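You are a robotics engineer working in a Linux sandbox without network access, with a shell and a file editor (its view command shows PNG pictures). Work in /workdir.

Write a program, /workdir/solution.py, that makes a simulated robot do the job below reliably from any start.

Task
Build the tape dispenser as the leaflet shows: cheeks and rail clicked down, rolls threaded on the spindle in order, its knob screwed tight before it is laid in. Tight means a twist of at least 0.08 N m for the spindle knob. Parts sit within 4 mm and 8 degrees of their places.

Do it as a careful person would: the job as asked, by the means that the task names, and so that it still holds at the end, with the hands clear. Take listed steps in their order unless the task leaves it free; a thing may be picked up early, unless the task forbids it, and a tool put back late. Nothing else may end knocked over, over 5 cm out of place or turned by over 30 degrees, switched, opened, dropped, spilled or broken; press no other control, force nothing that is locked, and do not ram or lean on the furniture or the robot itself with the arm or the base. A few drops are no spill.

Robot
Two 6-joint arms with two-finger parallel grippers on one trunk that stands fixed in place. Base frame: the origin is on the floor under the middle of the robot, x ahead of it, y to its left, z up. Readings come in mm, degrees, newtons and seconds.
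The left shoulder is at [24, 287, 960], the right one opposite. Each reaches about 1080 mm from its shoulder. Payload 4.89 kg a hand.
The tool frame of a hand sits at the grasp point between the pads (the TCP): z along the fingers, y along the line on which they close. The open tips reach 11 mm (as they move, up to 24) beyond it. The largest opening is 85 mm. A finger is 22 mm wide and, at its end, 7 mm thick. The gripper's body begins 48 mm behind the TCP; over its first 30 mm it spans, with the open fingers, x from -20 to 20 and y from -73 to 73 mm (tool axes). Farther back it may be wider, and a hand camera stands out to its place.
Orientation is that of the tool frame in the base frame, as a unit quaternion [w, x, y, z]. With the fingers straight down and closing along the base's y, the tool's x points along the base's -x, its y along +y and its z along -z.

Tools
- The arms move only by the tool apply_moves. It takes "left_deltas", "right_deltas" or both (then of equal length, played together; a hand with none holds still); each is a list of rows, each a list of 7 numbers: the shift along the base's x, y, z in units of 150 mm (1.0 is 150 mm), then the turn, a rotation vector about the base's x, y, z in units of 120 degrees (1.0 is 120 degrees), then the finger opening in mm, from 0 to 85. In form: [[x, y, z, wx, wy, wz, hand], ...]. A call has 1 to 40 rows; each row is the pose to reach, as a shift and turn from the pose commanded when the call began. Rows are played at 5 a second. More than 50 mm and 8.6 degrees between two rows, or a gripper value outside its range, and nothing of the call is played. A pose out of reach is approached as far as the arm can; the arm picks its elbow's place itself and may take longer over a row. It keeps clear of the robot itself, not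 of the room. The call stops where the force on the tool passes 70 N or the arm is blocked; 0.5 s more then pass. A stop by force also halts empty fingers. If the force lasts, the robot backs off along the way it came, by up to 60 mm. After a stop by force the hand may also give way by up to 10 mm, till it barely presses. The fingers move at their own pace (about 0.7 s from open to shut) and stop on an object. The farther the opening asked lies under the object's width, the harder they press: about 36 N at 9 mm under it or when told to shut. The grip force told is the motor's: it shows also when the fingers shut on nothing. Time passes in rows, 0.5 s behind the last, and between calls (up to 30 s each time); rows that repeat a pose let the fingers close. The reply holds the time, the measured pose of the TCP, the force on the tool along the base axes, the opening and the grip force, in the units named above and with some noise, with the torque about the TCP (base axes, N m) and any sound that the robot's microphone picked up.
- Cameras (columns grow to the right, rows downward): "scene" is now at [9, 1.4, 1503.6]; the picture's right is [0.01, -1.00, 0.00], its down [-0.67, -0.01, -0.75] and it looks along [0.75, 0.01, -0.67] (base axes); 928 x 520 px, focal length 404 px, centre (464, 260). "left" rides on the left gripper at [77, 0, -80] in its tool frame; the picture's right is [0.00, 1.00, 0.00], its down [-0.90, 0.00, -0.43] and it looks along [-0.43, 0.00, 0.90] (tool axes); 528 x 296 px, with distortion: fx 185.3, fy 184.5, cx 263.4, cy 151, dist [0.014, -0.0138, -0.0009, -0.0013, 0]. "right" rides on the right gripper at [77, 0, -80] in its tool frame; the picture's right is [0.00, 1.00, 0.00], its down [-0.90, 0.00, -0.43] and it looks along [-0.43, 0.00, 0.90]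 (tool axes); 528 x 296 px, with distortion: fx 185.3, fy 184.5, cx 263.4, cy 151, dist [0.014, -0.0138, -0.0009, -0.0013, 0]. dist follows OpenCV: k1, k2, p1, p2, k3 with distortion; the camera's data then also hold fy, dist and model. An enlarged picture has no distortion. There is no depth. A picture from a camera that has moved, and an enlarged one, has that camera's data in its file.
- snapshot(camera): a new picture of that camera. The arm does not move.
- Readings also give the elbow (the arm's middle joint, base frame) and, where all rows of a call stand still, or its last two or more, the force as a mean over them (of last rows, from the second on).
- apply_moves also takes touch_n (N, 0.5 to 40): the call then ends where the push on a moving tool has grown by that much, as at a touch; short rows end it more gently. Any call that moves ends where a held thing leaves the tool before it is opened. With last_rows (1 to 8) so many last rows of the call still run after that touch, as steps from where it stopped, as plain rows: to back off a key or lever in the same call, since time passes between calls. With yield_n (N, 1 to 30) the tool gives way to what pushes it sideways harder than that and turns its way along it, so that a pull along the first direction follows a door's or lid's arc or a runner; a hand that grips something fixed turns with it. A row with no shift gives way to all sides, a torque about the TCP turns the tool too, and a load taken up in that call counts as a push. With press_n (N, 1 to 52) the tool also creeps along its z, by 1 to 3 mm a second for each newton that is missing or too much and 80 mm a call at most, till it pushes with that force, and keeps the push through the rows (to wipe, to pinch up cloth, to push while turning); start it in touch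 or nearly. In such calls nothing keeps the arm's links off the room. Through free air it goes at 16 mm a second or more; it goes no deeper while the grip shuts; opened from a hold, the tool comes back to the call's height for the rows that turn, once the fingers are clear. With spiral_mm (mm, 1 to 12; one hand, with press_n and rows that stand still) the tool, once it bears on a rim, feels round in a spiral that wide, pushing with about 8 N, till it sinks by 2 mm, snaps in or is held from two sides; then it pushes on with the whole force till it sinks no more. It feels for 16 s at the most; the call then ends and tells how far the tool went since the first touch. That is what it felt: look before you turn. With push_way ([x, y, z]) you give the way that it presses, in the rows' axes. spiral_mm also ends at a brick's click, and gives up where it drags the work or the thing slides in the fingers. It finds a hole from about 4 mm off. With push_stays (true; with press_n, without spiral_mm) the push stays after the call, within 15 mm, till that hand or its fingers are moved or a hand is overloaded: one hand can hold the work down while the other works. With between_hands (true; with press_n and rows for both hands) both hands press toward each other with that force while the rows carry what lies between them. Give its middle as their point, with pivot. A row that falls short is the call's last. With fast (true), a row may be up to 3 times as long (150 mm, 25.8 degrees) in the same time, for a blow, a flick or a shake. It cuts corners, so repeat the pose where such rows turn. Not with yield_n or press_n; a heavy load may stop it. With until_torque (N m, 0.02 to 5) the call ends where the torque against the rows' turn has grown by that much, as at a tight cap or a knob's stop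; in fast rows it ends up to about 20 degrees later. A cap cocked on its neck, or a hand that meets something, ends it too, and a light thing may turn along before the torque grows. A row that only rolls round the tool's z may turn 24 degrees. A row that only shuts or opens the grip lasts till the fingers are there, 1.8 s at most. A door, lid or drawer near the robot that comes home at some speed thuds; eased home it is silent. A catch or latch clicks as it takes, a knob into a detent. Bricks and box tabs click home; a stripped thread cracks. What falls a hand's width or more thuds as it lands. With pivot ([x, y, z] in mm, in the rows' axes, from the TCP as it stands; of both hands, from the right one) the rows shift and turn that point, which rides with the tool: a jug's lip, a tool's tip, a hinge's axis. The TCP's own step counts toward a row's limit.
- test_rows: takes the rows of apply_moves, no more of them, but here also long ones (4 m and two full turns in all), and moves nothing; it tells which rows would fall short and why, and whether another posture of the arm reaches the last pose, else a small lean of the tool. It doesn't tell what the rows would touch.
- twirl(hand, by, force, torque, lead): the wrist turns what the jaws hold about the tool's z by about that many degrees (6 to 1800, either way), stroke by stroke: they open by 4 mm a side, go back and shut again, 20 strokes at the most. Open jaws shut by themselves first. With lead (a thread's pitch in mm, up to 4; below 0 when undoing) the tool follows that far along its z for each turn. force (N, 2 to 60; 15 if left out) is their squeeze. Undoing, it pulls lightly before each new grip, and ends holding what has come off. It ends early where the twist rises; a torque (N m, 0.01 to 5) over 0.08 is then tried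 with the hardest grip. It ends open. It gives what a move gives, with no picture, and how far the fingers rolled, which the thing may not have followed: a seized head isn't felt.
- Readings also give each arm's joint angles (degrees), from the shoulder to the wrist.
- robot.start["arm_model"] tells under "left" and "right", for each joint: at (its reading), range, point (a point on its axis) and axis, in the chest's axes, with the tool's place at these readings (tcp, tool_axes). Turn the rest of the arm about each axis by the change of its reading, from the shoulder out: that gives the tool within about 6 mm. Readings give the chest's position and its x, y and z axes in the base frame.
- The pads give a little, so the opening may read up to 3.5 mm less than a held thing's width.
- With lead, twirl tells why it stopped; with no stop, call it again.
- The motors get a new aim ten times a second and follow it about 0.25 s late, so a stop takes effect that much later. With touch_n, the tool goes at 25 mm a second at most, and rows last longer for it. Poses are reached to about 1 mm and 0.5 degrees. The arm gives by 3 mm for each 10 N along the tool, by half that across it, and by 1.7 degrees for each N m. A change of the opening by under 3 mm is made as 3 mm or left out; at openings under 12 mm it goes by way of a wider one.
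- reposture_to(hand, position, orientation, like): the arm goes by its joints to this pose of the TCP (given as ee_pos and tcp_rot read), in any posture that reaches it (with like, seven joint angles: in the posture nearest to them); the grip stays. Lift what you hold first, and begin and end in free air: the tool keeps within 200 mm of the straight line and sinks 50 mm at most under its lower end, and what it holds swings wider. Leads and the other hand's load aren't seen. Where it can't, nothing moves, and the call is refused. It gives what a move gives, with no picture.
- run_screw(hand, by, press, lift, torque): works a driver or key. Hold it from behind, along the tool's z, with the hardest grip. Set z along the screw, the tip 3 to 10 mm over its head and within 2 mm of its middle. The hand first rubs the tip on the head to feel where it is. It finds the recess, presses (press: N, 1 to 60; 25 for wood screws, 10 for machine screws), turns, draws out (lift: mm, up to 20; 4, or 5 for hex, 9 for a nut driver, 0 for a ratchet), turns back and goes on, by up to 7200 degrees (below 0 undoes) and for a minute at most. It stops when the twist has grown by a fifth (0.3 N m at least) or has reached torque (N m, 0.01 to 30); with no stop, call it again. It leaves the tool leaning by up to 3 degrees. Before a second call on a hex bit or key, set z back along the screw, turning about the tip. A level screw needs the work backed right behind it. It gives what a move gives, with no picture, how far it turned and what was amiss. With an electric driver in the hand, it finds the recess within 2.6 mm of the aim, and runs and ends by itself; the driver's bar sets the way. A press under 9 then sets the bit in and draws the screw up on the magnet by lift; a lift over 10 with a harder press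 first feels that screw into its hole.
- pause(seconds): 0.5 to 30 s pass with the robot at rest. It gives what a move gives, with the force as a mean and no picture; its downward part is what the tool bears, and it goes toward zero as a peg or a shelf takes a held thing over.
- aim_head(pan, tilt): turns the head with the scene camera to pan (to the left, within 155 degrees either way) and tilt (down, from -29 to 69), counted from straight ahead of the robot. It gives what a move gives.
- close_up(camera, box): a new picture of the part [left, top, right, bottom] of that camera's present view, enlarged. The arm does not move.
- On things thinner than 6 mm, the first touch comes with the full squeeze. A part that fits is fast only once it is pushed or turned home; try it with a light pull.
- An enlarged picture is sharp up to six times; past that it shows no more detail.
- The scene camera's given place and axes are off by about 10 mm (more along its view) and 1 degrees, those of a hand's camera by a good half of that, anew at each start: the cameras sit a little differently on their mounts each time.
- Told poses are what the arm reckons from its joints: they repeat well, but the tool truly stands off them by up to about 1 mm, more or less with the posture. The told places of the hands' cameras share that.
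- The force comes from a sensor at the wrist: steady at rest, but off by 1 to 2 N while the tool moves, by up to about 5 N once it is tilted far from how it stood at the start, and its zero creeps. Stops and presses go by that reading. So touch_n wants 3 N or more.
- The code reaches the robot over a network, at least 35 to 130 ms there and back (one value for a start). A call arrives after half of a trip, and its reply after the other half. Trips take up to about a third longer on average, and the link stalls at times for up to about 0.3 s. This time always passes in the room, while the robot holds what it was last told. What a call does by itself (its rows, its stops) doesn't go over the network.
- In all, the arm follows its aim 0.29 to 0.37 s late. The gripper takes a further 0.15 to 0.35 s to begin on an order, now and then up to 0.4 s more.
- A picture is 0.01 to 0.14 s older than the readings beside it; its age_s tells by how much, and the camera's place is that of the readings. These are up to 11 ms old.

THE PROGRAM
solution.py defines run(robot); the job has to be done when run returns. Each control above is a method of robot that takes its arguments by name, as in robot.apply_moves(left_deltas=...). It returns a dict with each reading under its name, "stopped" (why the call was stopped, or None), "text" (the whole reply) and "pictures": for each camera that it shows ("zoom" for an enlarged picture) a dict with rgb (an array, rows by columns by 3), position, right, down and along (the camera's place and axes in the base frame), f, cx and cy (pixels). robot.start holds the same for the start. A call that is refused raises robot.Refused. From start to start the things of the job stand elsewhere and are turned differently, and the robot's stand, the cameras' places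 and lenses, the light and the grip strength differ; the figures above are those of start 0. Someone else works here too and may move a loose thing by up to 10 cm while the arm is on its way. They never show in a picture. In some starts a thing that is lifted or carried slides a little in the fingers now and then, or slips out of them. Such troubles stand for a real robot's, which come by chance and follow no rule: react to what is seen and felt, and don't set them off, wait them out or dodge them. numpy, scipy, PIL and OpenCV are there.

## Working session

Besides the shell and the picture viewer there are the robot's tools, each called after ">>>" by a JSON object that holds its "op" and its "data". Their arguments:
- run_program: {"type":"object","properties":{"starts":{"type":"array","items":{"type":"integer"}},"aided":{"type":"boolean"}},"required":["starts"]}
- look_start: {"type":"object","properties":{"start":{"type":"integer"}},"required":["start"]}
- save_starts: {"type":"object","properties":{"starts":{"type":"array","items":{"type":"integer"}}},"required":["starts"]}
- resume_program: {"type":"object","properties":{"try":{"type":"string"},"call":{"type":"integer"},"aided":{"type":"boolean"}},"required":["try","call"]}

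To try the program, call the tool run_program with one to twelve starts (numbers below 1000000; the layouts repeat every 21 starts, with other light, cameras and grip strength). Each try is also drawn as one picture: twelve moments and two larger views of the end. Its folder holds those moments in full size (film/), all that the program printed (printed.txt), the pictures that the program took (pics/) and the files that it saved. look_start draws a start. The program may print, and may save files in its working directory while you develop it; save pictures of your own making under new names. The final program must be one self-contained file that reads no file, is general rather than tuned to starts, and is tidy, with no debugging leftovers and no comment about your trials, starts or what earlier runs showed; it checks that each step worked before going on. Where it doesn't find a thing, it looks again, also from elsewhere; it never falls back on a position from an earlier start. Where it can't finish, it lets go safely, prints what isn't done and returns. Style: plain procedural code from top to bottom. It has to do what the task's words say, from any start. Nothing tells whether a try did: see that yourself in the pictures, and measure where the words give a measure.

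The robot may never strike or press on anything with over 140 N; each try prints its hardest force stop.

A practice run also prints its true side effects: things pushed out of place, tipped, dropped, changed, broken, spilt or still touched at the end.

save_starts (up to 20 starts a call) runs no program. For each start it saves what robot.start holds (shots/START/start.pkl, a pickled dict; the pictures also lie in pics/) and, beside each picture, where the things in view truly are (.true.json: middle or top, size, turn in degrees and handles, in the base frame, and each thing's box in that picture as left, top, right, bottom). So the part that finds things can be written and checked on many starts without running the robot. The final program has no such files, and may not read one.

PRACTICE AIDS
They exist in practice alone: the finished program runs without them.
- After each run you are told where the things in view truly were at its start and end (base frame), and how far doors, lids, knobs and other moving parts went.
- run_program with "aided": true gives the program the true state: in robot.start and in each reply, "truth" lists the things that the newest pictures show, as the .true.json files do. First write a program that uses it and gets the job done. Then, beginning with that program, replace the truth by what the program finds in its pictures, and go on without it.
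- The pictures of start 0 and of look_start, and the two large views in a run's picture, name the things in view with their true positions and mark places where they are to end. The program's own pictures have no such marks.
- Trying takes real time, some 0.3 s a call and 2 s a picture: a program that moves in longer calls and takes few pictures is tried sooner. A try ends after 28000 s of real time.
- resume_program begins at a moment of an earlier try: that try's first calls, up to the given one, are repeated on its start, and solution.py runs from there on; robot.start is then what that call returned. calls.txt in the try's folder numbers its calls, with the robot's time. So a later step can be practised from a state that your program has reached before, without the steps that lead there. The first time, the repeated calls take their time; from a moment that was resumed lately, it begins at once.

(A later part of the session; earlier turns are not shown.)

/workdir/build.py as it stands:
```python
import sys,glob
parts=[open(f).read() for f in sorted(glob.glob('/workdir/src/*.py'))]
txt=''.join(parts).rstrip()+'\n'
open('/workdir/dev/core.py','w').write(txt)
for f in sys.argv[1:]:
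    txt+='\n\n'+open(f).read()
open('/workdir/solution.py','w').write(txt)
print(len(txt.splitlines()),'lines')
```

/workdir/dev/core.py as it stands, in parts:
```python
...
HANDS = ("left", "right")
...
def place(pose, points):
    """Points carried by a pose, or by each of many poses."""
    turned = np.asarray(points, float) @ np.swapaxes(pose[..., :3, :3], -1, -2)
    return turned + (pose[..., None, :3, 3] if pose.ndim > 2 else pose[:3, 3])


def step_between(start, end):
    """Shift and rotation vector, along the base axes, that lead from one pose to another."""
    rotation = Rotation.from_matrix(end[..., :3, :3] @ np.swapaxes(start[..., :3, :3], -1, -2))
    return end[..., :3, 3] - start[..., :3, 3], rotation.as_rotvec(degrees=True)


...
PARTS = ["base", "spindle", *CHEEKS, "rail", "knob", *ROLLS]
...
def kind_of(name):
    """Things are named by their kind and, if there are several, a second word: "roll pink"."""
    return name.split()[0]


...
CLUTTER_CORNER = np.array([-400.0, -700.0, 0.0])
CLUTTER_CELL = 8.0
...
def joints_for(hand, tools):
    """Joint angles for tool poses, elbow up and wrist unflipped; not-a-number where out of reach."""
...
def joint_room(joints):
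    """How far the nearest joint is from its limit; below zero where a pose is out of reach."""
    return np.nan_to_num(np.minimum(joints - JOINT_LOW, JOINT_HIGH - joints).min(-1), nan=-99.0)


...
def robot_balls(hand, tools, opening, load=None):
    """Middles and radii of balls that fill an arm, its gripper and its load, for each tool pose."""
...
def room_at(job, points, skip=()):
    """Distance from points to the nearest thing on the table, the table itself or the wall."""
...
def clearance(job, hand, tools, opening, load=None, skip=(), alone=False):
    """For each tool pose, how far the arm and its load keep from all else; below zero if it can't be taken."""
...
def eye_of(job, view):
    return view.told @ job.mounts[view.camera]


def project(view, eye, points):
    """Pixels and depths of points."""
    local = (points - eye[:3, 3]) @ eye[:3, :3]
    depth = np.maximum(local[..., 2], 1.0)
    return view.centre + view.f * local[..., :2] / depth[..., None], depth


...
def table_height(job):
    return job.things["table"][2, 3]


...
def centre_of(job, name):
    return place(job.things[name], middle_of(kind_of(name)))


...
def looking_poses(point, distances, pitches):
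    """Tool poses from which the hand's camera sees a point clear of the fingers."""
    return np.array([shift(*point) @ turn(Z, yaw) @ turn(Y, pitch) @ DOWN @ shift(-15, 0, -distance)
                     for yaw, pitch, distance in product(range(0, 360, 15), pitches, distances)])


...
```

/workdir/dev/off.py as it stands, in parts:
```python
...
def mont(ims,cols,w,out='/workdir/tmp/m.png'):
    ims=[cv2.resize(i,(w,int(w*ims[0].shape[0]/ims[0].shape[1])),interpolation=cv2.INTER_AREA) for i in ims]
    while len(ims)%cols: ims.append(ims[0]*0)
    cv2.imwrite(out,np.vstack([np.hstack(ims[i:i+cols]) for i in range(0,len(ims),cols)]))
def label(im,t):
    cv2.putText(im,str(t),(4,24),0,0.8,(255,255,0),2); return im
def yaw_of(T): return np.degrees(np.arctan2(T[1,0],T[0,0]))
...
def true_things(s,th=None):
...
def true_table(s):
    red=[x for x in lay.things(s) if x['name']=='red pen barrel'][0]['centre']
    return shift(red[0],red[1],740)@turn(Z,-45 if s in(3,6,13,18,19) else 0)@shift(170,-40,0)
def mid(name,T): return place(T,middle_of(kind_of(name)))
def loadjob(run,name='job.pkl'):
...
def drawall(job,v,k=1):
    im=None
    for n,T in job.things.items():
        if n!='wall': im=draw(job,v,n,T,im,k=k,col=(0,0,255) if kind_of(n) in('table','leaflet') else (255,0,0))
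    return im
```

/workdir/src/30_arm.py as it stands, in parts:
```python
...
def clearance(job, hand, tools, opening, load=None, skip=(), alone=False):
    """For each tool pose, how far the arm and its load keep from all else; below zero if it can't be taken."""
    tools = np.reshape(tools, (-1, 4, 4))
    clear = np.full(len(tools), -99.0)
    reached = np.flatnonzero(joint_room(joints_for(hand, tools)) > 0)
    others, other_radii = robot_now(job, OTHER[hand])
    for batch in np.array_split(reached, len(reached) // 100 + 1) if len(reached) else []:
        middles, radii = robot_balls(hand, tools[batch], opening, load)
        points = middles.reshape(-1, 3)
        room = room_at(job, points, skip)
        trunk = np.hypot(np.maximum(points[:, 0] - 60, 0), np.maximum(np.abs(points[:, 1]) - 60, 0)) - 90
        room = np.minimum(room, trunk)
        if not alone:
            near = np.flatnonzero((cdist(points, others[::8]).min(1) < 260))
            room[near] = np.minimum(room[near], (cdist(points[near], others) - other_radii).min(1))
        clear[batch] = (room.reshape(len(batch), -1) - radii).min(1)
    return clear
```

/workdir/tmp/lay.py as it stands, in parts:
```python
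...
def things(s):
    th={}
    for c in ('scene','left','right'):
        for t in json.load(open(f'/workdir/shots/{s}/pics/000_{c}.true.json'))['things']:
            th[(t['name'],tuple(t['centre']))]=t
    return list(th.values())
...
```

```bash
cd /workdir && cat src/60_look.py exp/aid.py exp/dump.py exp/e2.py dev/off.py
```

```text
# ---------------------------------------------------------------- finding things

DOWN = turn(Y, 180)
SURE = 0.2


def table_height(job):
    return job.things["table"][2, 3]


def find_furniture(job):
    """Finds the table with the wall behind it and the leaflets on it. Returns their edges in the picture."""
    view = as_view(job, "scene", job.robot.snapshot(camera="scene")["pictures"]["scene"])
    spots = grid((400, 1300), (-700, 900), 25, TABLE_HEIGHT)
    finds = search(job, view, "table", [turn(Z, yaw) for yaw in range(-75, 76, 3)], spots, 25, 1)
    if not finds:
        raise Setback("no table is in sight")
    table = job.things["table"] = job.things["wall"] = finds[0].pose
    for hand in HANDS:
        park(job, hand)
    view = as_view(job, "scene", job.robot.snapshot(camera="scene")["pictures"]["scene"])
    square = shift(*-table[:3, 3]) @ table
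    spots, sightings = place(table, grid((-150, 200), (-800, 800), 10)), []
    for name in LEAFLETS:
        finds = search(job, view, name, [square @ turn(Z, yaw) for yaw in range(-12, 13, 4)], spots, 10, 4)
        if not finds:
            raise Setback("the leaflets are not in sight")
        job.things[name] = finds[0].pose
        sightings += [(name, found) for found in finds[0].sightings]
        spots = spots[np.linalg.norm(spots - finds[0].pose[:3, 3], axis=1) > 400]
    sideways = np.mean([place(inverse(table), job.things[name][:3, 3])[1] for name in LEAFLETS])
    job.things["table"] = job.things["wall"] = table @ shift(0, sideways, 0)
    return view, sightings


def find_table_edges(job, view):
    """Settles where the table ends; this takes a head camera whose mount is known."""
    table = job.things["table"]
    rests = [shift(*-table[:3, 3]) @ table @ turn(Z, yaw) for yaw in np.arange(-2.5, 2.6, 0.5)]
    for found in search(job, view, "table", rests, place(table, grid((-66, 66), (-132, 132), 6)), 6, 1):
        job.things["table"] = job.things["wall"] = found.pose


def table_pictures(job):
    """Close-ups from the head, each with the spots on its third of the table."""
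    pictures = []
    for middle in (-460, 0, 460):
        corners = list(product((-330, 300), (middle - 300, middle + 300), (0, 60)))
        view = close_up(job, "scene", place(job.things["table"], corners))
        pictures.append((view, place(job.things["table"], grid((-320, 300), (middle - 240, middle + 240), 4))))
    return pictures


def best_find(job, name, pictures, toppled=False):
    """The likeliest place of a part in pictures, each given with the spots to try; None if there is none."""
    rests, finds = resting_poses(kind_of(name), toppled), []
    for view, spots in pictures:
        spots = likely_spots(job, view, name, spots, place(rests[0], middle_of(kind_of(name)))[2] + 4)
        finds += search(job, view, name, rests, spots, 4, 4)
    return max(finds, key=lambda found: found.merit, default=None)


def spots_round(point, radius, height):
    spots = grid((-radius, radius), (-radius, radius), 4)
    return spots[np.linalg.norm(spots, axis=1) <= radius] + [*point[:2], height]


def centre_of(job, name):
    return place(job.things[name], middle_of(kind_of(name)))


def map_clutter(job, view):
    """Maps whatever else stands on the table, as far as its outline in the picture could reach."""
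    _, saturation, brightness = colours(job, view)
    contrast = np.linalg.norm(np.gradient(smoothed(view, 1.0), axis=(0, 1)), axis=(0, 3))
    odd = ((saturation > 0.3) | (contrast > 0.12)) & over_table(on_table(job, view), 25)
    eye, known = eye_of(job, view), np.zeros(odd.shape, np.uint8)
    for name, pose in job.things.items():
        for solid in SHAPES[kind_of(name)] if kind_of(name) not in ("table", "wall") else []:
            corners = place(pose @ solid.frame, list(product(*zip(solid.low - 9, solid.high + 9))))
            cv2.fillConvexPoly(known, cv2.convexHull(np.round(project(view, eye, corners)[0]).astype(np.int32)), 1)
    odd = ndimage.binary_opening(ndimage.binary_closing(odd & (known == 0)), iterations=2)
    odd = ndimage.binary_dilation(odd, iterations=2) | blocked_by_robot(job, view)
    cells = np.moveaxis(np.indices((100, 175, 30)), 0, -1) * CLUTTER_CELL + CLUTTER_CORNER
    pixels = project(view, eye, place(job.things["table"], cells))[0]
    taken = sample(odd.astype(np.float32), pixels.reshape(100, -1, 2)).reshape(cells.shape[:3]) > 0.5
    taken = np.logical_and.accumulate(taken & over_table(cells, 25) & (cells[..., 2] < 125), axis=2)
    job.clutter = (ndimage.distance_transform_edt(~taken) - 0.5) * CLUTTER_CELL if taken.any() else None


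def looking_poses(point, distances, pitches):
    """Tool poses from which the hand's camera sees a point clear of the fingers."""
    return np.array([shift(*point) @ turn(Z, yaw) @ turn(Y, pitch) @ DOWN @ shift(-15, 0, -distance)
                     for yaw, pitch, distance in product(range(0, 360, 15), pitches, distances)])


def picture_round(job, camera, name, radius):
    """A close-up of where a thing is thought to be and of its surroundings, with the spots to try in it."""
    view = picture_of(job, camera, kind_of(name), job.things[name], radius + 8)
    return view, spots_round(centre_of(job, name), radius, table_height(job))


def adjust_cameras(job, sightings):
    """Finds how the cameras sit on their mounts, together with the table's height and the places of the things
    that they saw. `sightings` holds pairs of a thing's name and its edges in one picture."""
    cameras, names = list(job.mounts), sorted({name for name, _ in sightings})
    leeway = np.concatenate([[6, 6, 8, 0.7, 0.7, 0.7] * len(cameras), [30, 30, 5] * len(names), [10]])

    def unpack(values):
        moves = values[6 * len(cameras):-1].reshape(-1, 3)
        return ({camera: nudge(six) for camera, six in zip(cameras, values[:6 * len(cameras)].reshape(-1, 6))},
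                {name: shift(x, y, values[-1]) @ job.things[name] @ turn(job.things[name][2, :3], yaw)
                 for name, (x, y, yaw) in zip(names, moves)})

    def misses(values):
        mounts, poses = unpack(values)
        parts = [values / leeway]
        for name, found in sightings:
            eye = found.view.told @ mounts[found.view.camera]
            moved = project(found.view, eye, place(poses[name], found.local))[0] - found.pixels
            parts.append(((moved * found.normals).sum(1) - found.aim) * found.trust / np.hypot(0.4 * found.scale, 0.7))
        return np.concatenate(parts)

    values = least_squares(misses, np.zeros(len(leeway)), loss="soft_l1", x_scale=leeway, max_nfev=30).x
    values = least_squares(misses, values, loss="cauchy", x_scale=leeway, max_nfev=15).x
    job.mounts, poses = unpack(values)
    job.things = {name: poses.get(name, shift(z=values[-1]) @ pose) for name, pose in job.things.items()}
    for view in [job.overview] + [found.view for _, found in sightings]:
        view.maps.clear()


def calibrate(job, sightings):
    """Looks at a few parts from several sides with each hand, to learn how the three cameras sit."""
    parts = [name for name in PARTS if name in job.things]
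    middle = np.median([centre_of(job, name) for name in parts], 0)
    targets = sorted([name for name in parts if name not in ("knob", "roll pink")],
                     key=lambda name: np.linalg.norm(centre_of(job, name) - middle))[:4]
    radius, rising = 70, np.eye(6)[:, [0, 1, 2, 5]]
    for hand in HANDS:
        poses = np.concatenate([looking_poses(middle - [back, 0, 0], (200, 260), (-30, 0, 30)) for back in (0, 90)])
        poses = poses[(poses[:, 2, 3] > table_height(job) + 190) & (joint_room(joints_for(hand, poses)) > 10)]
        poses = poses[clearance(job, hand, poses, 85) > 60]
        if len(poses) < 4:
            raise Setback(f"the {hand} hand finds no places to look from")
        chosen = [poses[apart(poses, DOWN)[1].argmin()]]
        while len(chosen) < 4:
            chosen.append(poses[np.min([apart(poses, pose)[1] for pose in chosen], 0).argmax()])
        for pose in chosen[:1] + sorted(chosen[1:], key=lambda pose: -abs(joints_for(hand, pose)[0, 5])):
            travel(job, hand, pose)
            count = len(sightings)
            for name in targets:
                view, spots = picture_round(job, hand, name, radius)
                found = best_find(job, name, [(view, spots)])
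                if found and found.merit > SURE:
                    sightings += [(name, edges) for edges in fit(job, [view], name, found.pose, 4, rising).sightings]
            if radius > 20 and len(sightings) > count + 1:
                adjust_cameras(job, sightings)
                radius = 20
        park(job, hand)
    adjust_cameras(job, sightings)


def survey(job):
    """Finds all that the job needs, and learns how the cameras sit."""
    for hand in HANDS:
        follow(job, hand, arc(hand, job.tool[hand], arm_at(hand, PARKED)[0][0], None), 45.0)
    job.overview, sightings = find_furniture(job)
    pictures = table_pictures(job)
    for name in PARTS:
        found = best_find(job, name, pictures)
        print(name[-5:], found and '%.2f/%.2f' % (found.support, found.merit), end=' ')
        if found and found.merit > SURE:
            job.things[name] = found.pose
            sightings += [(name, edges) for edges in found.sightings]
    job.debug = pictures, sightings
    calibrate(job, sightings)
    find_table_edges(job, job.overview)
    map_clutter(job, job.overview)


def begin(robot):
    job = SimpleNamespace(robot=robot, tool={}, opening={}, things={}, clutter=None, load=dict.fromkeys(HANDS),
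                          mounts={camera: np.eye(4) for camera in PICTURE_SIZE}, lenses=robot.start["pictures"])
    note(job, robot.start)
    job.asked = dict.fromkeys(HANDS, 85.0)
    job.head = as_view(job, "scene", job.lenses["scene"]).told
    return job


import pickle, time


def truth_things(reply):
    th = reply['truth']; th = th['things'] if isinstance(th, dict) else th
    out = {}; n = 0
    for t in th:
        nm = t['name']; c = t['centre']; z = t['foot_top_z'][0]
        if nm == 'dispenser base': out['base'] = shift(c[0], c[1], z) @ turn(Z, t['yaw'])
        elif nm == 'tape spindle': out['spindle'] = shift(c[0], c[1], z)
        elif nm == 'spindle knob': out['knob'] = shift(c[0], c[1], z)
        elif nm.endswith('tape roll'): out['roll ' + nm.split()[0]] = shift(c[0], c[1], z)
        elif nm == 'tape rail': out['rail'] = shift(*c) @ turn(Z, t['yaw']) @ turn(X, 90) @ shift(0, 0, -12)
        elif nm == 'dispenser cheek':
            n += 1; out[f'cheek {n}'] = shift(*c) @ turn(Z, t['yaw']) @ turn(X, 90) @ shift(0, 0, -26)
        elif nm == 'red pen barrel': out['red'] = np.array(c)
    return out


def aided_begin(robot):
    job = begin(robot)
    for h in HANDS:
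        follow(job, h, arc(h, job.tool[h], arm_at(h, PARKED)[0][0], None), 45)
    r = robot.snapshot(camera='scene')
    job.things = truth_things(r); job.things.pop('red', 0); red = truth_things(robot.start)['red']
    F = shift(red[0], red[1], 740) @ turn(Z, -45 if robot.start['head pan, tilt'][1] > 48 else 0)
    job.things['table'] = job.things['wall'] = F @ shift(170, -40, 0)
    job.things['leaflet 1'] = F @ shift(220, -325, 0)
    job.things['leaflet 2'] = F @ shift(220, 230, 0)
    SHAPES['kit'] = [block((-80, 30), (-40, 400), (0, 115))]
    job.things['kit'] = F
    job.scene = r['pictures']['scene']
    return job
import pickle, time, copy


def dump(job, name='job.pkl', extra=None):
    def strip(o, seen):
        if id(o) in seen: return
        seen.add(id(o))
        if isinstance(o, SimpleNamespace):
            if hasattr(o, 'maps'):
                o.maps = {}; o.rgb = o.rgb.astype(np.uint8); views.append(o)
            for v in vars(o).values(): strip(v, seen)
        elif isinstance(o, (list, tuple)):
            for v in o: strip(v, seen)
        elif isinstance(o, dict):
            for v in o.values(): strip(v, seen)
    views = []
    j = SimpleNamespace(**{k: v for k, v in vars(job).items() if k not in ('robot', 'reply')})
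    j.lenses = {c: {k: v for k, v in l.items() if k != 'rgb'} for c, l in job.lenses.items()}
    j.extra = extra
    strip(j, set())
    pickle.dump(j, open(name, 'wb'))
    for v in views: v.rgb = v.rgb.astype(np.float32)
def run(robot):
    job = begin(robot); t = time.time()
    try:
        survey(job)
    finally:
        dump(job)
    print('real', round(time.time() - t))
import sys,json,glob,pickle,time
sys.path.insert(0,'/workdir/dev'); sys.path.insert(0,'/workdir/tmp')
from core import *
def blank():
    return SimpleNamespace(tool={h:arm_at(h,PARKED)[0][0] for h in HANDS},opening={h:85. for h in HANDS},asked={h:85. for h in HANDS},
        load={h:None for h in HANDS},things={},clutter=None,mounts={c:np.eye(4) for c in ('scene','left','right')})
def loadpic(f):
    f=f[:-4] if f.endswith('.png') else f
    c=json.load(open(f+'.json')); c['rgb']=cv2.imread(f+'.png')[:,:,::-1].copy(); return c
def draw(job,view,name,pose,im=None,col=(0,255,0),spacing=None,k=1):
    if im is None: im=cv2.resize(view.rgb.astype(np.uint8)[:,:,::-1].copy(),None,fx=k,fy=k,interpolation=cv2.INTER_CUBIC)
    kind=kind_of(name); eye=eye_of(job,view)
    l,_=edges_of(kind,pose,eye,spacing or max(1.5,np.ptp(bounds_of(kind),axis=0).max()/100)); P=place(pose,l); P=P[in_sight(job,view,name,pose,P)]
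    for u in project(view,eye,P)[0]:
        u=(u+.5)*k-.5
        cv2.circle(im,(int(round(u[0]*8)),int(round(u[1]*8))),6,col,-1,cv2.LINE_AA,3)
    return im
def mont(ims,cols,w,out='/workdir/tmp/m.png'):
    ims=[cv2.resize(i,(w,int(w*ims[0].shape[0]/ims[0].shape[1])),interpolation=cv2.INTER_AREA) for i in ims]
    while len(ims)%cols: ims.append(ims[0]*0)
    cv2.imwrite(out,np.vstack([np.hstack(ims[i:i+cols]) for i in range(0,len(ims),cols)]))
def label(im,t):
    cv2.putText(im,str(t),(4,24),0,0.8,(255,255,0),2); return im
def yaw_of(T): return np.degrees(np.arctan2(T[1,0],T[0,0]))
import lay
def true_things(s,th=None):
    th=th or pickle.load(open(f'/workdir/survey/{s}/truth.pkl','rb')); out={}; n=0
    for t in th:
        nm=t['name']; c=t['centre']; z=t['foot_top_z'][0]
        if nm=='dispenser base': out['base']=shift(c[0],c[1],z)@turn(Z,t['yaw'])
        elif nm=='tape spindle': out['spindle']=shift(c[0],c[1],z)
        elif nm=='spindle knob': out['knob']=shift(c[0],c[1],z)
        elif nm.endswith('tape roll'): out['roll '+nm.split()[0]]=shift(c[0],c[1],z)
        elif nm=='tape rail': out['rail']=shift(*c)@turn(Z,t['yaw'])@turn(X,90)@shift(0,0,-12)
        elif nm=='dispenser cheek': n+=1; out[f'cheek {n}']=shift(*c)@turn(Z,t['yaw'])@turn(X,90)@shift(0,0,-26)
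    return out
def true_table(s):
    red=[x for x in lay.things(s) if x['name']=='red pen barrel'][0]['centre']
    return shift(red[0],red[1],740)@turn(Z,-45 if s in(3,6,13,18,19) else 0)@shift(170,-40,0)
def mid(name,T): return place(T,middle_of(kind_of(name)))
def loadjob(run,name='job.pkl'):
    j=pickle.load(open(f'/workdir/runs/{run}/{name}','rb'))
    def fix(o,seen):
        if id(o) in seen: return
        seen.add(id(o))
        if isinstance(o,SimpleNamespace):
            if hasattr(o,'maps'): o.rgb=o.rgb.astype(np.float32)
            for v in vars(o).values(): fix(v,seen)
        elif isinstance(o,(list,tuple)):
            for v in o: fix(v,seen)
        elif isinstance(o,dict):
            for v in o.values(): fix(v,seen)
    fix(j,set()); return j
def drawall(job,v,k=1):
    im=None
    for n,T in job.things.items():
        if n!='wall': im=draw(job,v,n,T,im,k=k,col=(0,0,255) if kind_of(n) in('table','leaflet') else (255,0,0))
    return im
```

```bash
cd /workdir; cat tmp/lay.py; ls runs
```

```text
import json,glob,pickle,numpy as np
def things(s):
    th={}
    for c in ('scene','left','right'):
        for t in json.load(open(f'/workdir/shots/{s}/pics/000_{c}.true.json'))['things']:
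            th[(t['name'],tuple(t['centre']))]=t
    return list(th.values())
if __name__=='__main__':
  for s in range(20):
    st=pickle.load(open(f'shots/{s}/start.pkl','rb'))
    out=[]
    for t in sorted(things(s),key=lambda t:t['name']):
        n=t['name']
        if 'pen' in n.split() or 'ink' in n or 'nib' in n: continue
        c=t['centre']
        dl=np.hypot(c[0]-60,c[1]-420); dr=np.hypot(c[0]-60,c[1]+420)
        n=n.replace(' tape roll','').replace('dispenser ','').replace('tape ','').replace('spindle knob','knob')
        out.append(f"{n[:4]}({c[0]:.0f},{c[1]:.0f}"+(f",{t['yaw']:.0f}°" if n in('base','leaflet') else '')+f")[{min(dl,dr):.0f}{'L' if dl<dr else 'R'}]"+('' if t['foot_top_z'][0]==740 else f"z{t['foot_top_z']}"))
    print(s,st['chest position'][2],' '.join(out))
002_start0
003_start0
004_start0
005_start0
005_start3
005_start7
008_start19
009_start0
009_start1
009_start2
009_start3
009_start4
009_start5
009_start6
009_start7
009_start8
009_start9
010_start10
010_start11
010_start12
010_start13
010_start14
010_start15
010_start16
010_start17
010_start18
011_start19
012_start19
013_start17
014_start17
```

View /workdir/start0/pics/000_scene.png

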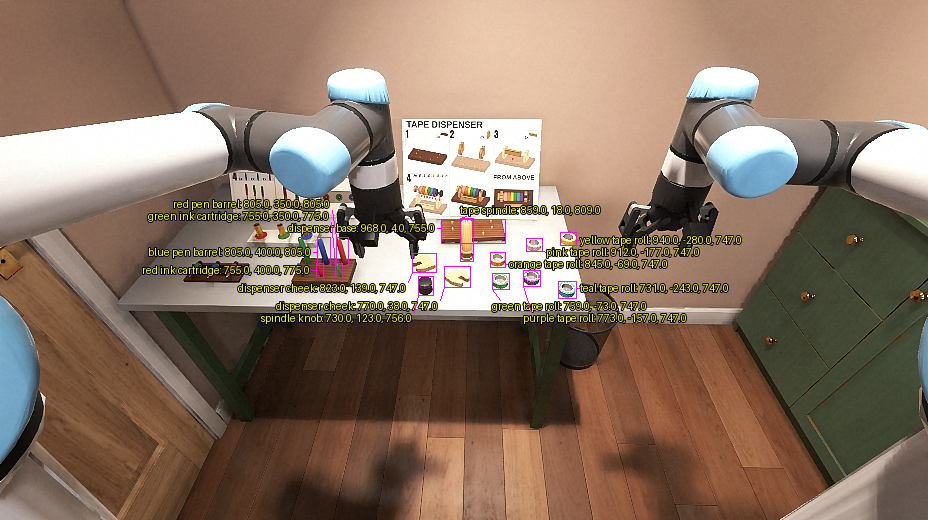

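```bash
cd /workdir && cat > tmp/d1.py <<'E'
import sys; sys.path.insert(0,'/workdir/dev')
from off import *
job=loadjob('014_start17')
for n,T in job.things.items(): print(n,np.round(T[:3,3]),round(yaw_of(T)))
parts = [name for name in PARTS if name in job.things]
middle = np.median([centre_of(job, name) for name in parts], 0)
for hand in HANDS:
    poses = np.concatenate([looking_poses(middle - [back, 0, 0], (200, 260), (-30, 0, 30)) for back in (0, 90)])
    poses = poses[(poses[:, 2, 3] > table_height(job) + 190) & (joint_room(joints_for(hand, poses)) > 10)]
    c=clearance(job, hand, poses, 85); print(hand,len(poses),np.round(np.percentile(c,[0,25,50,75,100])))
    p=poses[c.argmax()]
    m,r=robot_balls(hand,p,85); m=m[0]
    room=room_at(job,m)-r; print(room.min(),room.argmin(),len(r),m[room.argmin()])
    trunk = np.hypot(np.maximum(m[:, 0] - 60, 0), np.maximum(np.abs(m[:, 1]) - 60, 0)) - 90 -r; print(trunk.min(),trunk.argmin(),m[trunk.argmin()])
E
python tmp/d1.py; python tmp/lay.py
```

```text
table [954. 286. 740.] 0
wall [954. 286. 740.] 0
leaflet one [1017.   31.  740.] 1
leaflet two [1037.  542.  740.] -1
base [940. -14. 740.] -90
spindle [711.  34. 740.] 0
cheek one [914. 217. 747.] 174
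cheek two [915. 116. 747.] -133
rail [742. 158. 747.] 75
roll pink [733. -43. 740.] 0
roll orange [ 820. -146.  740.] 0
roll yellow [ 948. -265.  740.] 0
roll green [858. -42. 740.] 0
roll teal [ 833. -260.  740.] 0
roll purple [ 721. -230.  740.] 0
left 86 [-40.  23.  26.  41.  58.]
125.0 107 130 [ 48.14441061 282.51020038 960.        ]
57.51020037719951 107 [ 48.14441061 282.51020038 960.        ]
right 113 [-21.  36.  39.  45.  57.]
125.0 107 130 [  52.06795951 -282.2281497   960.        ]
57.228149704899124 107 [  52.06795951 -282.2281497   960.        ]
0 960.1 base(968,4,-85°)[999L] chee(823,139)[813L] chee(770,38)[806L] gree(759,-73)[780R] oran(845,-69)[860R] purp(773,-157)[760R] knob(730,123)[733L] rail(966,326)[911L] spin(859,18)[894L] teal(731,-243)[694R] yell(940,-280)[891R]
1 959.8 base(803,-88,-177°)[814R] chee(815,131)[808L] chee(922,21)[950L] gree(748,-208)[720R] oran(722,12)[778L] purp(745,-295)[696R] knob(797,51)[824L] rail(735,133)[733L] spin(669,133)[673L] teal(838,-247)[797R] yell(913,-206)[879R]
2 960.2 base(845,-63,82°)[862R] chee(1044,264)[996L] chee(733,256)[693L] gree(686,137)[687L] oran(735,34)[778L] purp(672,-213)[646R] knob(744,-157)[733R] rail(868,183)[842L] spin(746,-85)[763R] teal(750,-229)[716R] yell(854,-236)[815R]
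3 960.1 base(702,-65,-143°)[734R] chee(716,256)[676L] chee(787,190)[763L] gree(513,-77)[568R] leaf(856,-159,-134°)[838R] oran(514,-217)[497R] purp(589,-186)[578R] knob(886,89)[890L] rail(801,68)[820L] spin(645,143)[647L] teal(357,-87)[446R] yell(615,-306)[567R]
4 960.0 base(863,118,-90°)[858L] chee(920,313)[867L] chee(695,133)[697L] gree(824,-20)[862R] oran(740,47)[776L] purp(727,-31)[772R] knob(837,385)[778L] rail(697,210)[671L] spin(834,276)[787L] teal(796,-118)[796R] yell(907,-62)[920R]
5 960.1 base(900,59,-88°)[914L] chee(786,-82)[801R] chee(903,290)[853L] gree(759,114)[763L] oran(844,-224)[808R] purp(925,-123)[915R] knob(700,-24)[753R] rail(775,37)[811L] spin(722,214)[693L] teal(771,-250)[731R] yell(1018,-258)[972R]
6 960.0 base(671,-1,-136°)[741R] chee(886,197)[856L] chee(523,195)[515L] gree(509,-47)[584R] leaf(773,-123,-135°)[772R] oran(366,-44)[485R] purp(564,-140)[577R] knob(623,156)[622L] rail(575,47)[636L] spin(785,122)[784L] teal(470,56)[548L] yell(505,-182)[505R]
7 960.0 base(905,-117,-93°)[898R] chee(713,23)[764L] chee(790,138)[783L] gree(854,-352)[797R] oran(780,-91)[792R] purp(802,41)[833L] knob(979,189)[948L] rail(893,103)[891L] spin(781,-301)[731R] teal(812,-181)[789R] yell(903,-283)[854R]
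8 959.9 base(920,-77,-87°)[926R] chee(782,30)[821L] chee(893,228)[855L] gree(769,-242)[731R] oran(701,-351)[645R] purp(910,-307)[857R] knob(688,4)[753L] rail(915,92)[916L] spin(681,-278)[637R] teal(785,-62)[809R] yell(774,-133)[770R]
9 959.9 base(919,29,-95°)[944L] chee(833,321)[779L] chee(765,143)[757L] gree(812,-183)[788R] oran(783,-79)[799R] purp(679,-77)[708R] knob(676,9)[741L] rail(877,203)[845L] spin(807,11)[852L] teal(674,117)[685L] yell(887,-165)[865R]
10 960.1 base(864,41,166°)[889L] chee(679,59)[717L] chee(953,274)[905L] gree(853,-215)[819R] oran(777,-76)[795R] purp(694,-39)[740R] knob(709,-141)[706R] rail(732,186)[712L] spin(700,-244)[664R] teal(931,-82)[934R] yell(936,-232)[896R]
11 960.0 base(899,-15,-101°)[932R] chee(837,154)[821L] chee(931,232)[891L] gree(797,-215)[765R] oran(913,-183)[885R] purp(682,-249)[645R] knob(787,77)[804L] rail(685,84)[710L] spin(775,-110)[779R] teal(831,-291)[782R] yell(936,-271)[889R]
12 960.0 base(900,60,-90°)[914L] chee(798,-54)[824R] chee(689,305)[639L] gree(696,-143)[694R] oran(788,114)[790L] purp(902,-119)[894R] knob(759,189)[736L] rail(882,228)[844L] spin(793,36)[827L] teal(676,52)[718L] yell(1071,-214)[1032R]
13 960.1 base(636,66,46°)[676L] chee(470,37)[561L] chee(571,223)[548L] gree(320,-13)[483R] leaf(768,-97,-135°)[778R] oran(366,-72)[463R] purp(788,173)[769L] knob(441,-42)[537R] rail(670,236)[637L] spin(450,129)[487L] teal(536,-228)[513R] yell(408,-140)[447R]
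14 959.9 base(900,70,-93°)[910L] chee(722,-84)[742R] chee(737,288)[690L] gree(745,200)[719L] oran(700,-190)[680R] purp(704,21)[758L] knob(788,2)[839L] rail(853,309)[801L] spin(728,102)[740L] teal(788,-164)[772R] yell(918,-174)[893R]
15 959.9 base(900,60,-90°)[914L] chee(923,243)[881L] chee(839,353)[782L] gree(753,-185)[732R] oran(683,-39)[730R] purp(909,-106)[905R] knob(782,88)[795L] rail(934,348)[877L] spin(812,258)[769L] teal(796,-19)[838R] yell(780,-106)[785R]
16 959.9 base(901,101,-93°)[899L] chee(919,262)[873L] chee(820,248)[779L] gree(776,59)[802L] oran(676,-41)[723R] purp(924,-68)[933R] knob(847,-167)[827R] rail(741,344)[685L] spin(762,146)[754L] teal(674,50)[717L] yell(931,-152)[911R]
17 960.1 base(950,-40,-90°)[968R] chee(904,107)[900L] chee(925,216)[889L] gree(866,-67)[880R] oran(828,-170)[808R] purp(729,-253)[690R] knob(802,18)[844L] rail(763,130)[760L] spin(720,10)[777L] teal(841,-285)[793R] yell(955,-291)[904R]
18 960.1 base(658,77,-134°)[689L] chee(644,310)[594L] chee(530,244)[502L] gree(541,-10)[632R] leaf(789,-29,-136°)[827R] oran(574,-211)[555R] purp(478,58)[553L] knob(778,181)[757L] rail(830,319)[777L] spin(608,163)[605L] teal(500,144)[519L] yell(464,-72)[533R]
19 960.1 base(767,10,36°)[817L] chee(590,14)[668L] chee(669,193)[650L] gree(482,-19)[582R] oran(404,-76)[486R] purp(622,-167)[616R] knob(560,-30)[634R] rail(678,88)[702L] spin(628,-70)[667R] teal(597,116)[617L] yell(567,-225)[543R]
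```

```bash
cd /workdir && python - <<'E'
p='src/30_arm.py'; s=open(p).read()
s=s.replace("""        room = room_at(job, points, skip)
        trunk = np.hypot(np.maximum(points[:, 0] - 60, 0), np.maximum(np.abs(points[:, 1]) - 60, 0)) - 90
        room = np.minimum(room, trunk)
""","""        room = room_at(job, points, skip)
        trunk = np.hypot(np.maximum(points[:, 0] - 60, 0), np.maximum(np.abs(points[:, 1]) - 60, 0)) - 90
        room = np.where(trunk < 100, np.minimum(room, trunk), room)
""")
open(p,'w').write(s)
E
python build.py exp/dump.py exp/e2.py && python tmp/d1.py | tail -6
```

```text
1060 lines
left 86 [-40.  23.  69. 101. 125.]
125.0 107 130 [ 48.14441061 282.51020038 960.        ]
57.51020037719951 107 [ 48.14441061 282.51020038 960.        ]
right 113 [-21.  81. 125. 125. 125.]
125.0 107 130 [  20.08822872 -287.89757567  960.        ]
43.7368992197398 108 [  91.33788057 -266.3710986  1001.04994392]
```

>>> {"op": "run_program", "data": {"starts": [17]}}

```text
start 17: the program ran to its end; ended at 130 s after 51 calls; force stops 0; side effects: none; picture: runs/015_start17/film.png
truly, at the start (base frame, mm): dispenser base middle [950.0, -40.0, 755.0], turned -90.0 degrees; tape spindle middle [720.0, 10.0, 809.0], turned 49.0 degrees; pink tape roll middle [742.0, -67.0, 747.0], turned -150.0 degrees; orange tape roll middle [828.0, -170.0, 747.0], turned 134.0 degrees; yellow tape roll middle [955.0, -291.0, 747.0], turned -109.0 degrees; green tape roll middle [866.0, -67.0, 747.0], turned -85.0 degrees; teal tape roll middle [841.0, -285.0, 747.0], turned 69.0 degrees; purple tape roll middle [729.0, -253.0, 747.0], turned -87.0 degrees; dispenser cheek middle [904.0, 107.0, 747.0], turned 126.0 degrees; dispenser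 cheek middle [925.0, 216.0, 747.0], turned 73.0 degrees; tape rail middle [763.0, 130.0, 747.0], turned 74.0 degrees; spindle knob middle [802.0, 18.0, 756.0], turned 25.0 degrees; green ink cartridge middle [755.0, 300.0, 775.0], turned 180.0 degrees; red pen barrel middle [805.0, 300.0, 805.0], turned 180.0 degrees; red ink cartridge middle [755.0, 350.0, 775.0], turned 180.0 degrees; blue pen barrel middle [805.0, 350.0, 805.0], turned 180.0 degrees
truly, at the end (base frame, mm): dispenser base middle [950.0, -40.0, 755.0], turned -90.0 degrees; tape spindle middle [720.0, 10.0, 809.0], turned 49.0 degrees; pink tape roll middle [742.0, -67.0, 747.0], turned -150.0 degrees; orange tape roll middle [828.0, -170.0, 747.0], turned 134.0 degrees; yellow tape roll middle [955.0, -291.0, 747.0], turned -109.0 degrees; green tape roll middle [866.0, -67.0, 747.0], turned -85.0 degrees; teal tape roll middle [841.0, -285.0, 747.0], turned 69.0 degrees; purple tape roll middle [729.0, -253.0, 747.0], turned -87.0 degrees; dispenser cheek middle [904.0, 107.0, 747.0], turned 126.0 degrees; dispenser cheek middle [925.0, 216.0, 747.0], turned 73.0 degrees; tape rail middle [763.0, 130.0, 747.0], turned 74.0 degrees; spindle knob middle [802.0, 18.0, 756.0], turned 25.0 degrees
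base 0.49/0.39 indle 0.53/0.47 k one 0.63/0.58 k two 0.62/0.55 rail 0.69/0.62 knob 0.24/0.11  pink 0.49/0.29 range 0.57/0.41 ellow 0.50/0.34 green 0.55/0.35  teal 0.53/0.33 urple 0.61/0.40 real 195
```

```bash
cd /workdir && cat > tmp/d2.py <<'E'
import sys; sys.path.insert(0,'/workdir/dev')
from off import *
run=sys.argv[1]; s=int(run.split('start')[1])%21
job=loadjob(run); tr=true_things(s)
for n,T in job.things.items():
    if n in PARTS:
        m=mid(n,T); c=[(np.linalg.norm(mid(k,t)-m),mid(k,t)-m,(yaw_of(t)-yaw_of(T)+180)%360-180) for k,t in tr.items() if kind_of(k)==kind_of(n)]
        c=min(c,key=lambda x:x[0]); print(n,np.round(c[1],1),round(c[2],1))
print('table',np.round(step_between(job.things['table'],true_table(s)),1).tolist())
for c,m in job.mounts.items(): print(c,np.round(step_between(np.eye(4),m),2).tolist())
im=drawall(job,job.overview,2)
if job.clutter is not None:
    cells=np.argwhere(job.clutter<0)*CLUTTER_CELL+CLUTTER_CORNER
    for u in project(job.overview,eye_of(job,job.overview),place(job.things['table'],cells[cells[:,2]==0]))[0]: cv2.circle(im,(int(u[0]*2),int(u[1]*2)),1,(0,255,0),-1)
    print(len(cells),cells.min(0),cells.max(0))
cv2.imwrite('/workdir/tmp/m.png',im[150:750,100:1400])
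E
python tmp/d2.py 015_start17; cat runs/015_start17/calls.txt | cut -c1-110 | head -60
```

```text
base [0.6 0.  1.5] -0.2
spindle [0.6 0.2 1.5] -2.5
cheek one [-1.  -0.5  1.5] -100.3
cheek two [-1.  -0.5  1.5] -100.5
rail [0.1 0.2 1.5] -0.3
roll pink [0.3 0.1 1.5] -0.6
roll orange [-0.2  0.8  1.5] 3.6
roll yellow [-1.2  0.2  1.5] -1.1
roll green [-0.   0.5  1.5] 3.0
roll teal [0.2 0.8 1.5] -1.8
roll purple [0.  1.  1.5] -5.1
table [[9.9, -1.3, 1.5], [0.0, 0.0, 0.2]]
scene [[14.44, -3.71, 9.94], [0.11, 0.52, 0.1]]
left [[71.02, 220.18, 9.4], [35.46, -11.64, -2.22]]
right [[-3.89, 6.69, 10.82], [0.32, 0.33, -0.43]]
21682 [-240.    4.    0.] [144. 572. 120.]
1 3.1 s apply_moves
2 5.7 s apply_moves
3 5.7 s snapshot
4 8.4 s snapshot
5 11.0 s close_up
6 11.1 s close_up
7 11.2 s close_up
8 45.7 s apply_moves
9 45.8 s close_up
10 45.9 s close_up
11 46.1 s close_up
12 51.2 s close_up
13 60.1 s apply_moves
14 60.2 s close_up
15 60.3 s close_up
16 60.4 s close_up
17 60.5 s close_up
18 65.7 s apply_moves
19 70.7 s apply_moves
20 70.7 s close_up
21 70.8 s close_up
22 71.0 s close_up
23 73.2 s close_up
24 79.9 s apply_moves
25 79.9 s close_up
26 80.1 s close_up
27 80.2 s close_up
28 82.4 s close_up
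29 86.8 s apply_moves
30 91.5 s apply_moves
31 91.6 s close_up
32 91.7 s close_up
33 91.9 s close_up
34 94.2 s close_up
35 101.0 s apply_moves
36 101.1 s close_up
37 101.2 s close_up
38 101.3 s close_up
39 103.6 s close_up
40 108.9 s apply_moves
41 113.9 s apply_moves
42 113.9 s close_up
43 114.1 s close_up
44 114.2 s close_up
45 116.3 s close_up
46 123.3 s apply_moves
47 123.3 s close_up
48 123.4 s close_up
49 123.5 s close_up
50 125.8 s close_up
51 130.4 s apply_moves
```

View /workdir/tmp/m.png

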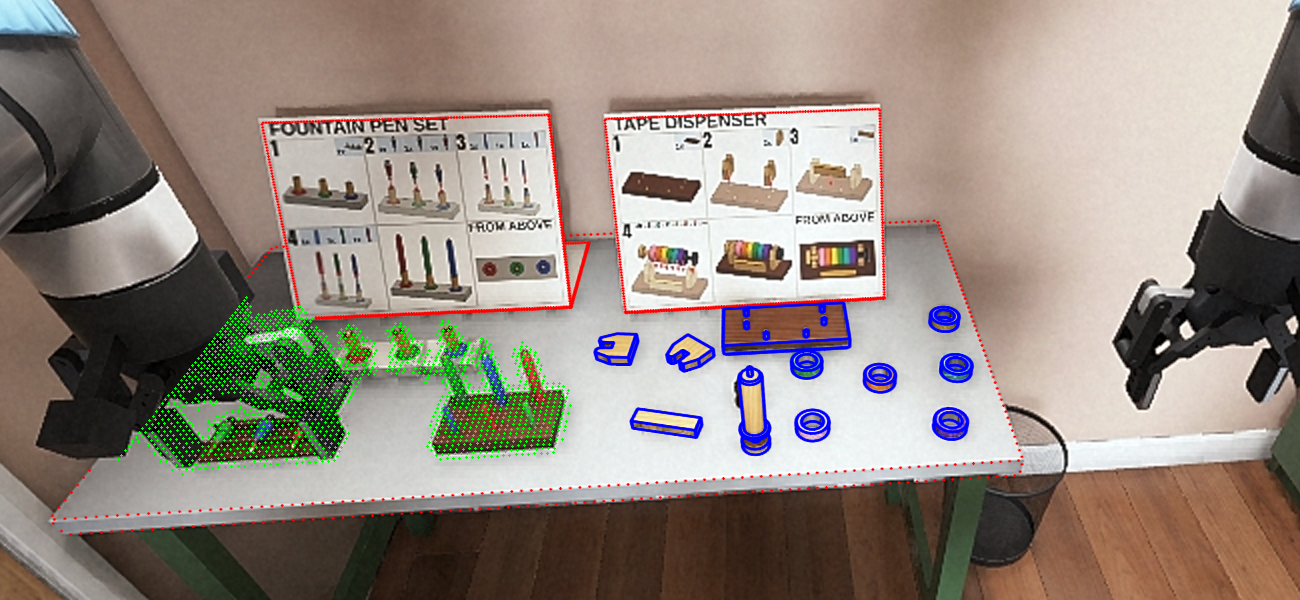

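```bash
cd /workdir && cat > tmp/d3.py <<'E'
import sys; sys.path.insert(0,'/workdir/dev')
from off import *
job=loadjob(sys.argv[1]); pics,sg=job.debug
ims=[]
for n,f in sg:
    if f.view.camera!='scene':
        im=f.view.rgb.astype(np.uint8)[:,:,::-1].copy()
        for u in f.pixels+f.aim[:,None]*f.normals: cv2.circle(im,tuple(np.round(u).astype(int).tolist()),2,(0,255,0),-1)
        ims.append(label(im,f.view.camera[0]+' '+n)); print(f.view.camera,n,len(f.pixels),round(f.trust.mean(),2),round(f.view.f))
mont(ims,5,300)
E
python tmp/d3.py 015_start17; ls runs/015_start17/pics | grep png | tr '\n' ' '
```

```text
left roll green 183 0.33 541
left roll orange 184 0.56 492
left base 468 0.55 507
left spindle 336 0.47 268
left base 440 0.5 377
right roll green 184 0.55 843
right roll orange 184 0.66 765
right base 399 0.53 624
right base 400 0.38 678
right spindle 319 0.45 713
right roll green 185 0.59 790
right roll orange 184 0.69 1012
right base 401 0.55 299
right spindle 350 0.49 497
000_left.png 000_right.png 000_scene.png 004_scene.png 005_scene.png 006_zoom.png 007_zoom.png 008_zoom.png 011_zoom.png 012_zoom.png 013_zoom.png 014_zoom.png 018_zoom.png 019_zoom.png 020_zoom.png 021_zoom.png 025_zoom.png 026_zoom.png 028_zoom.png 029_zoom.png 032_zoom.png 033_zoom.png 034_zoom.png 035_zoom.png 039_zoom.png 040_zoom.png 041_zoom.png 043_zoom.png 046_zoom.png 047_zoom.png 048_zoom.png 049_zoom.png 053_zoom.png 054_zoom.png 055_zoom.png 056_zoom.png 060_zoom.png 061_zoom.png 062_zoom.png 063_zoom.png 
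```

View /workdir/tmp/m.png

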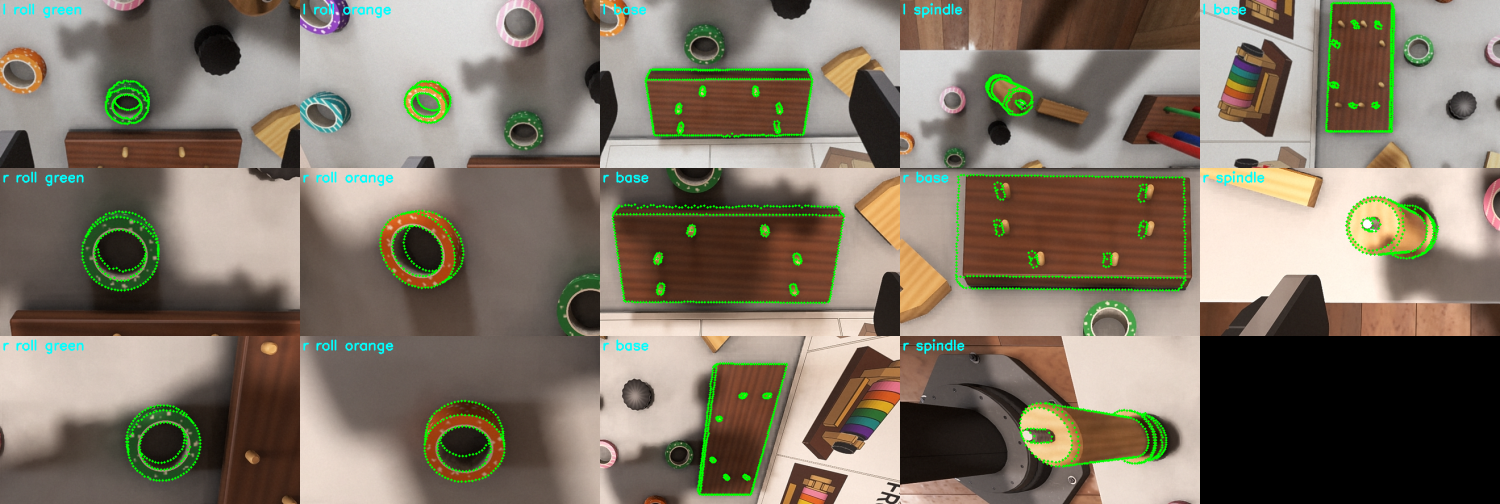

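```bash
cd /workdir && python - <<'E'
import sys; sys.path.insert(0,'/workdir/dev')
from off import *
fs=sorted(glob.glob('runs/015_start17/pics/0[1-6]*_zoom.png'))
mont([label(cv2.imread(f),f[-12:-9]) for f in fs],8,200)
E
```

```text
(no output)
```

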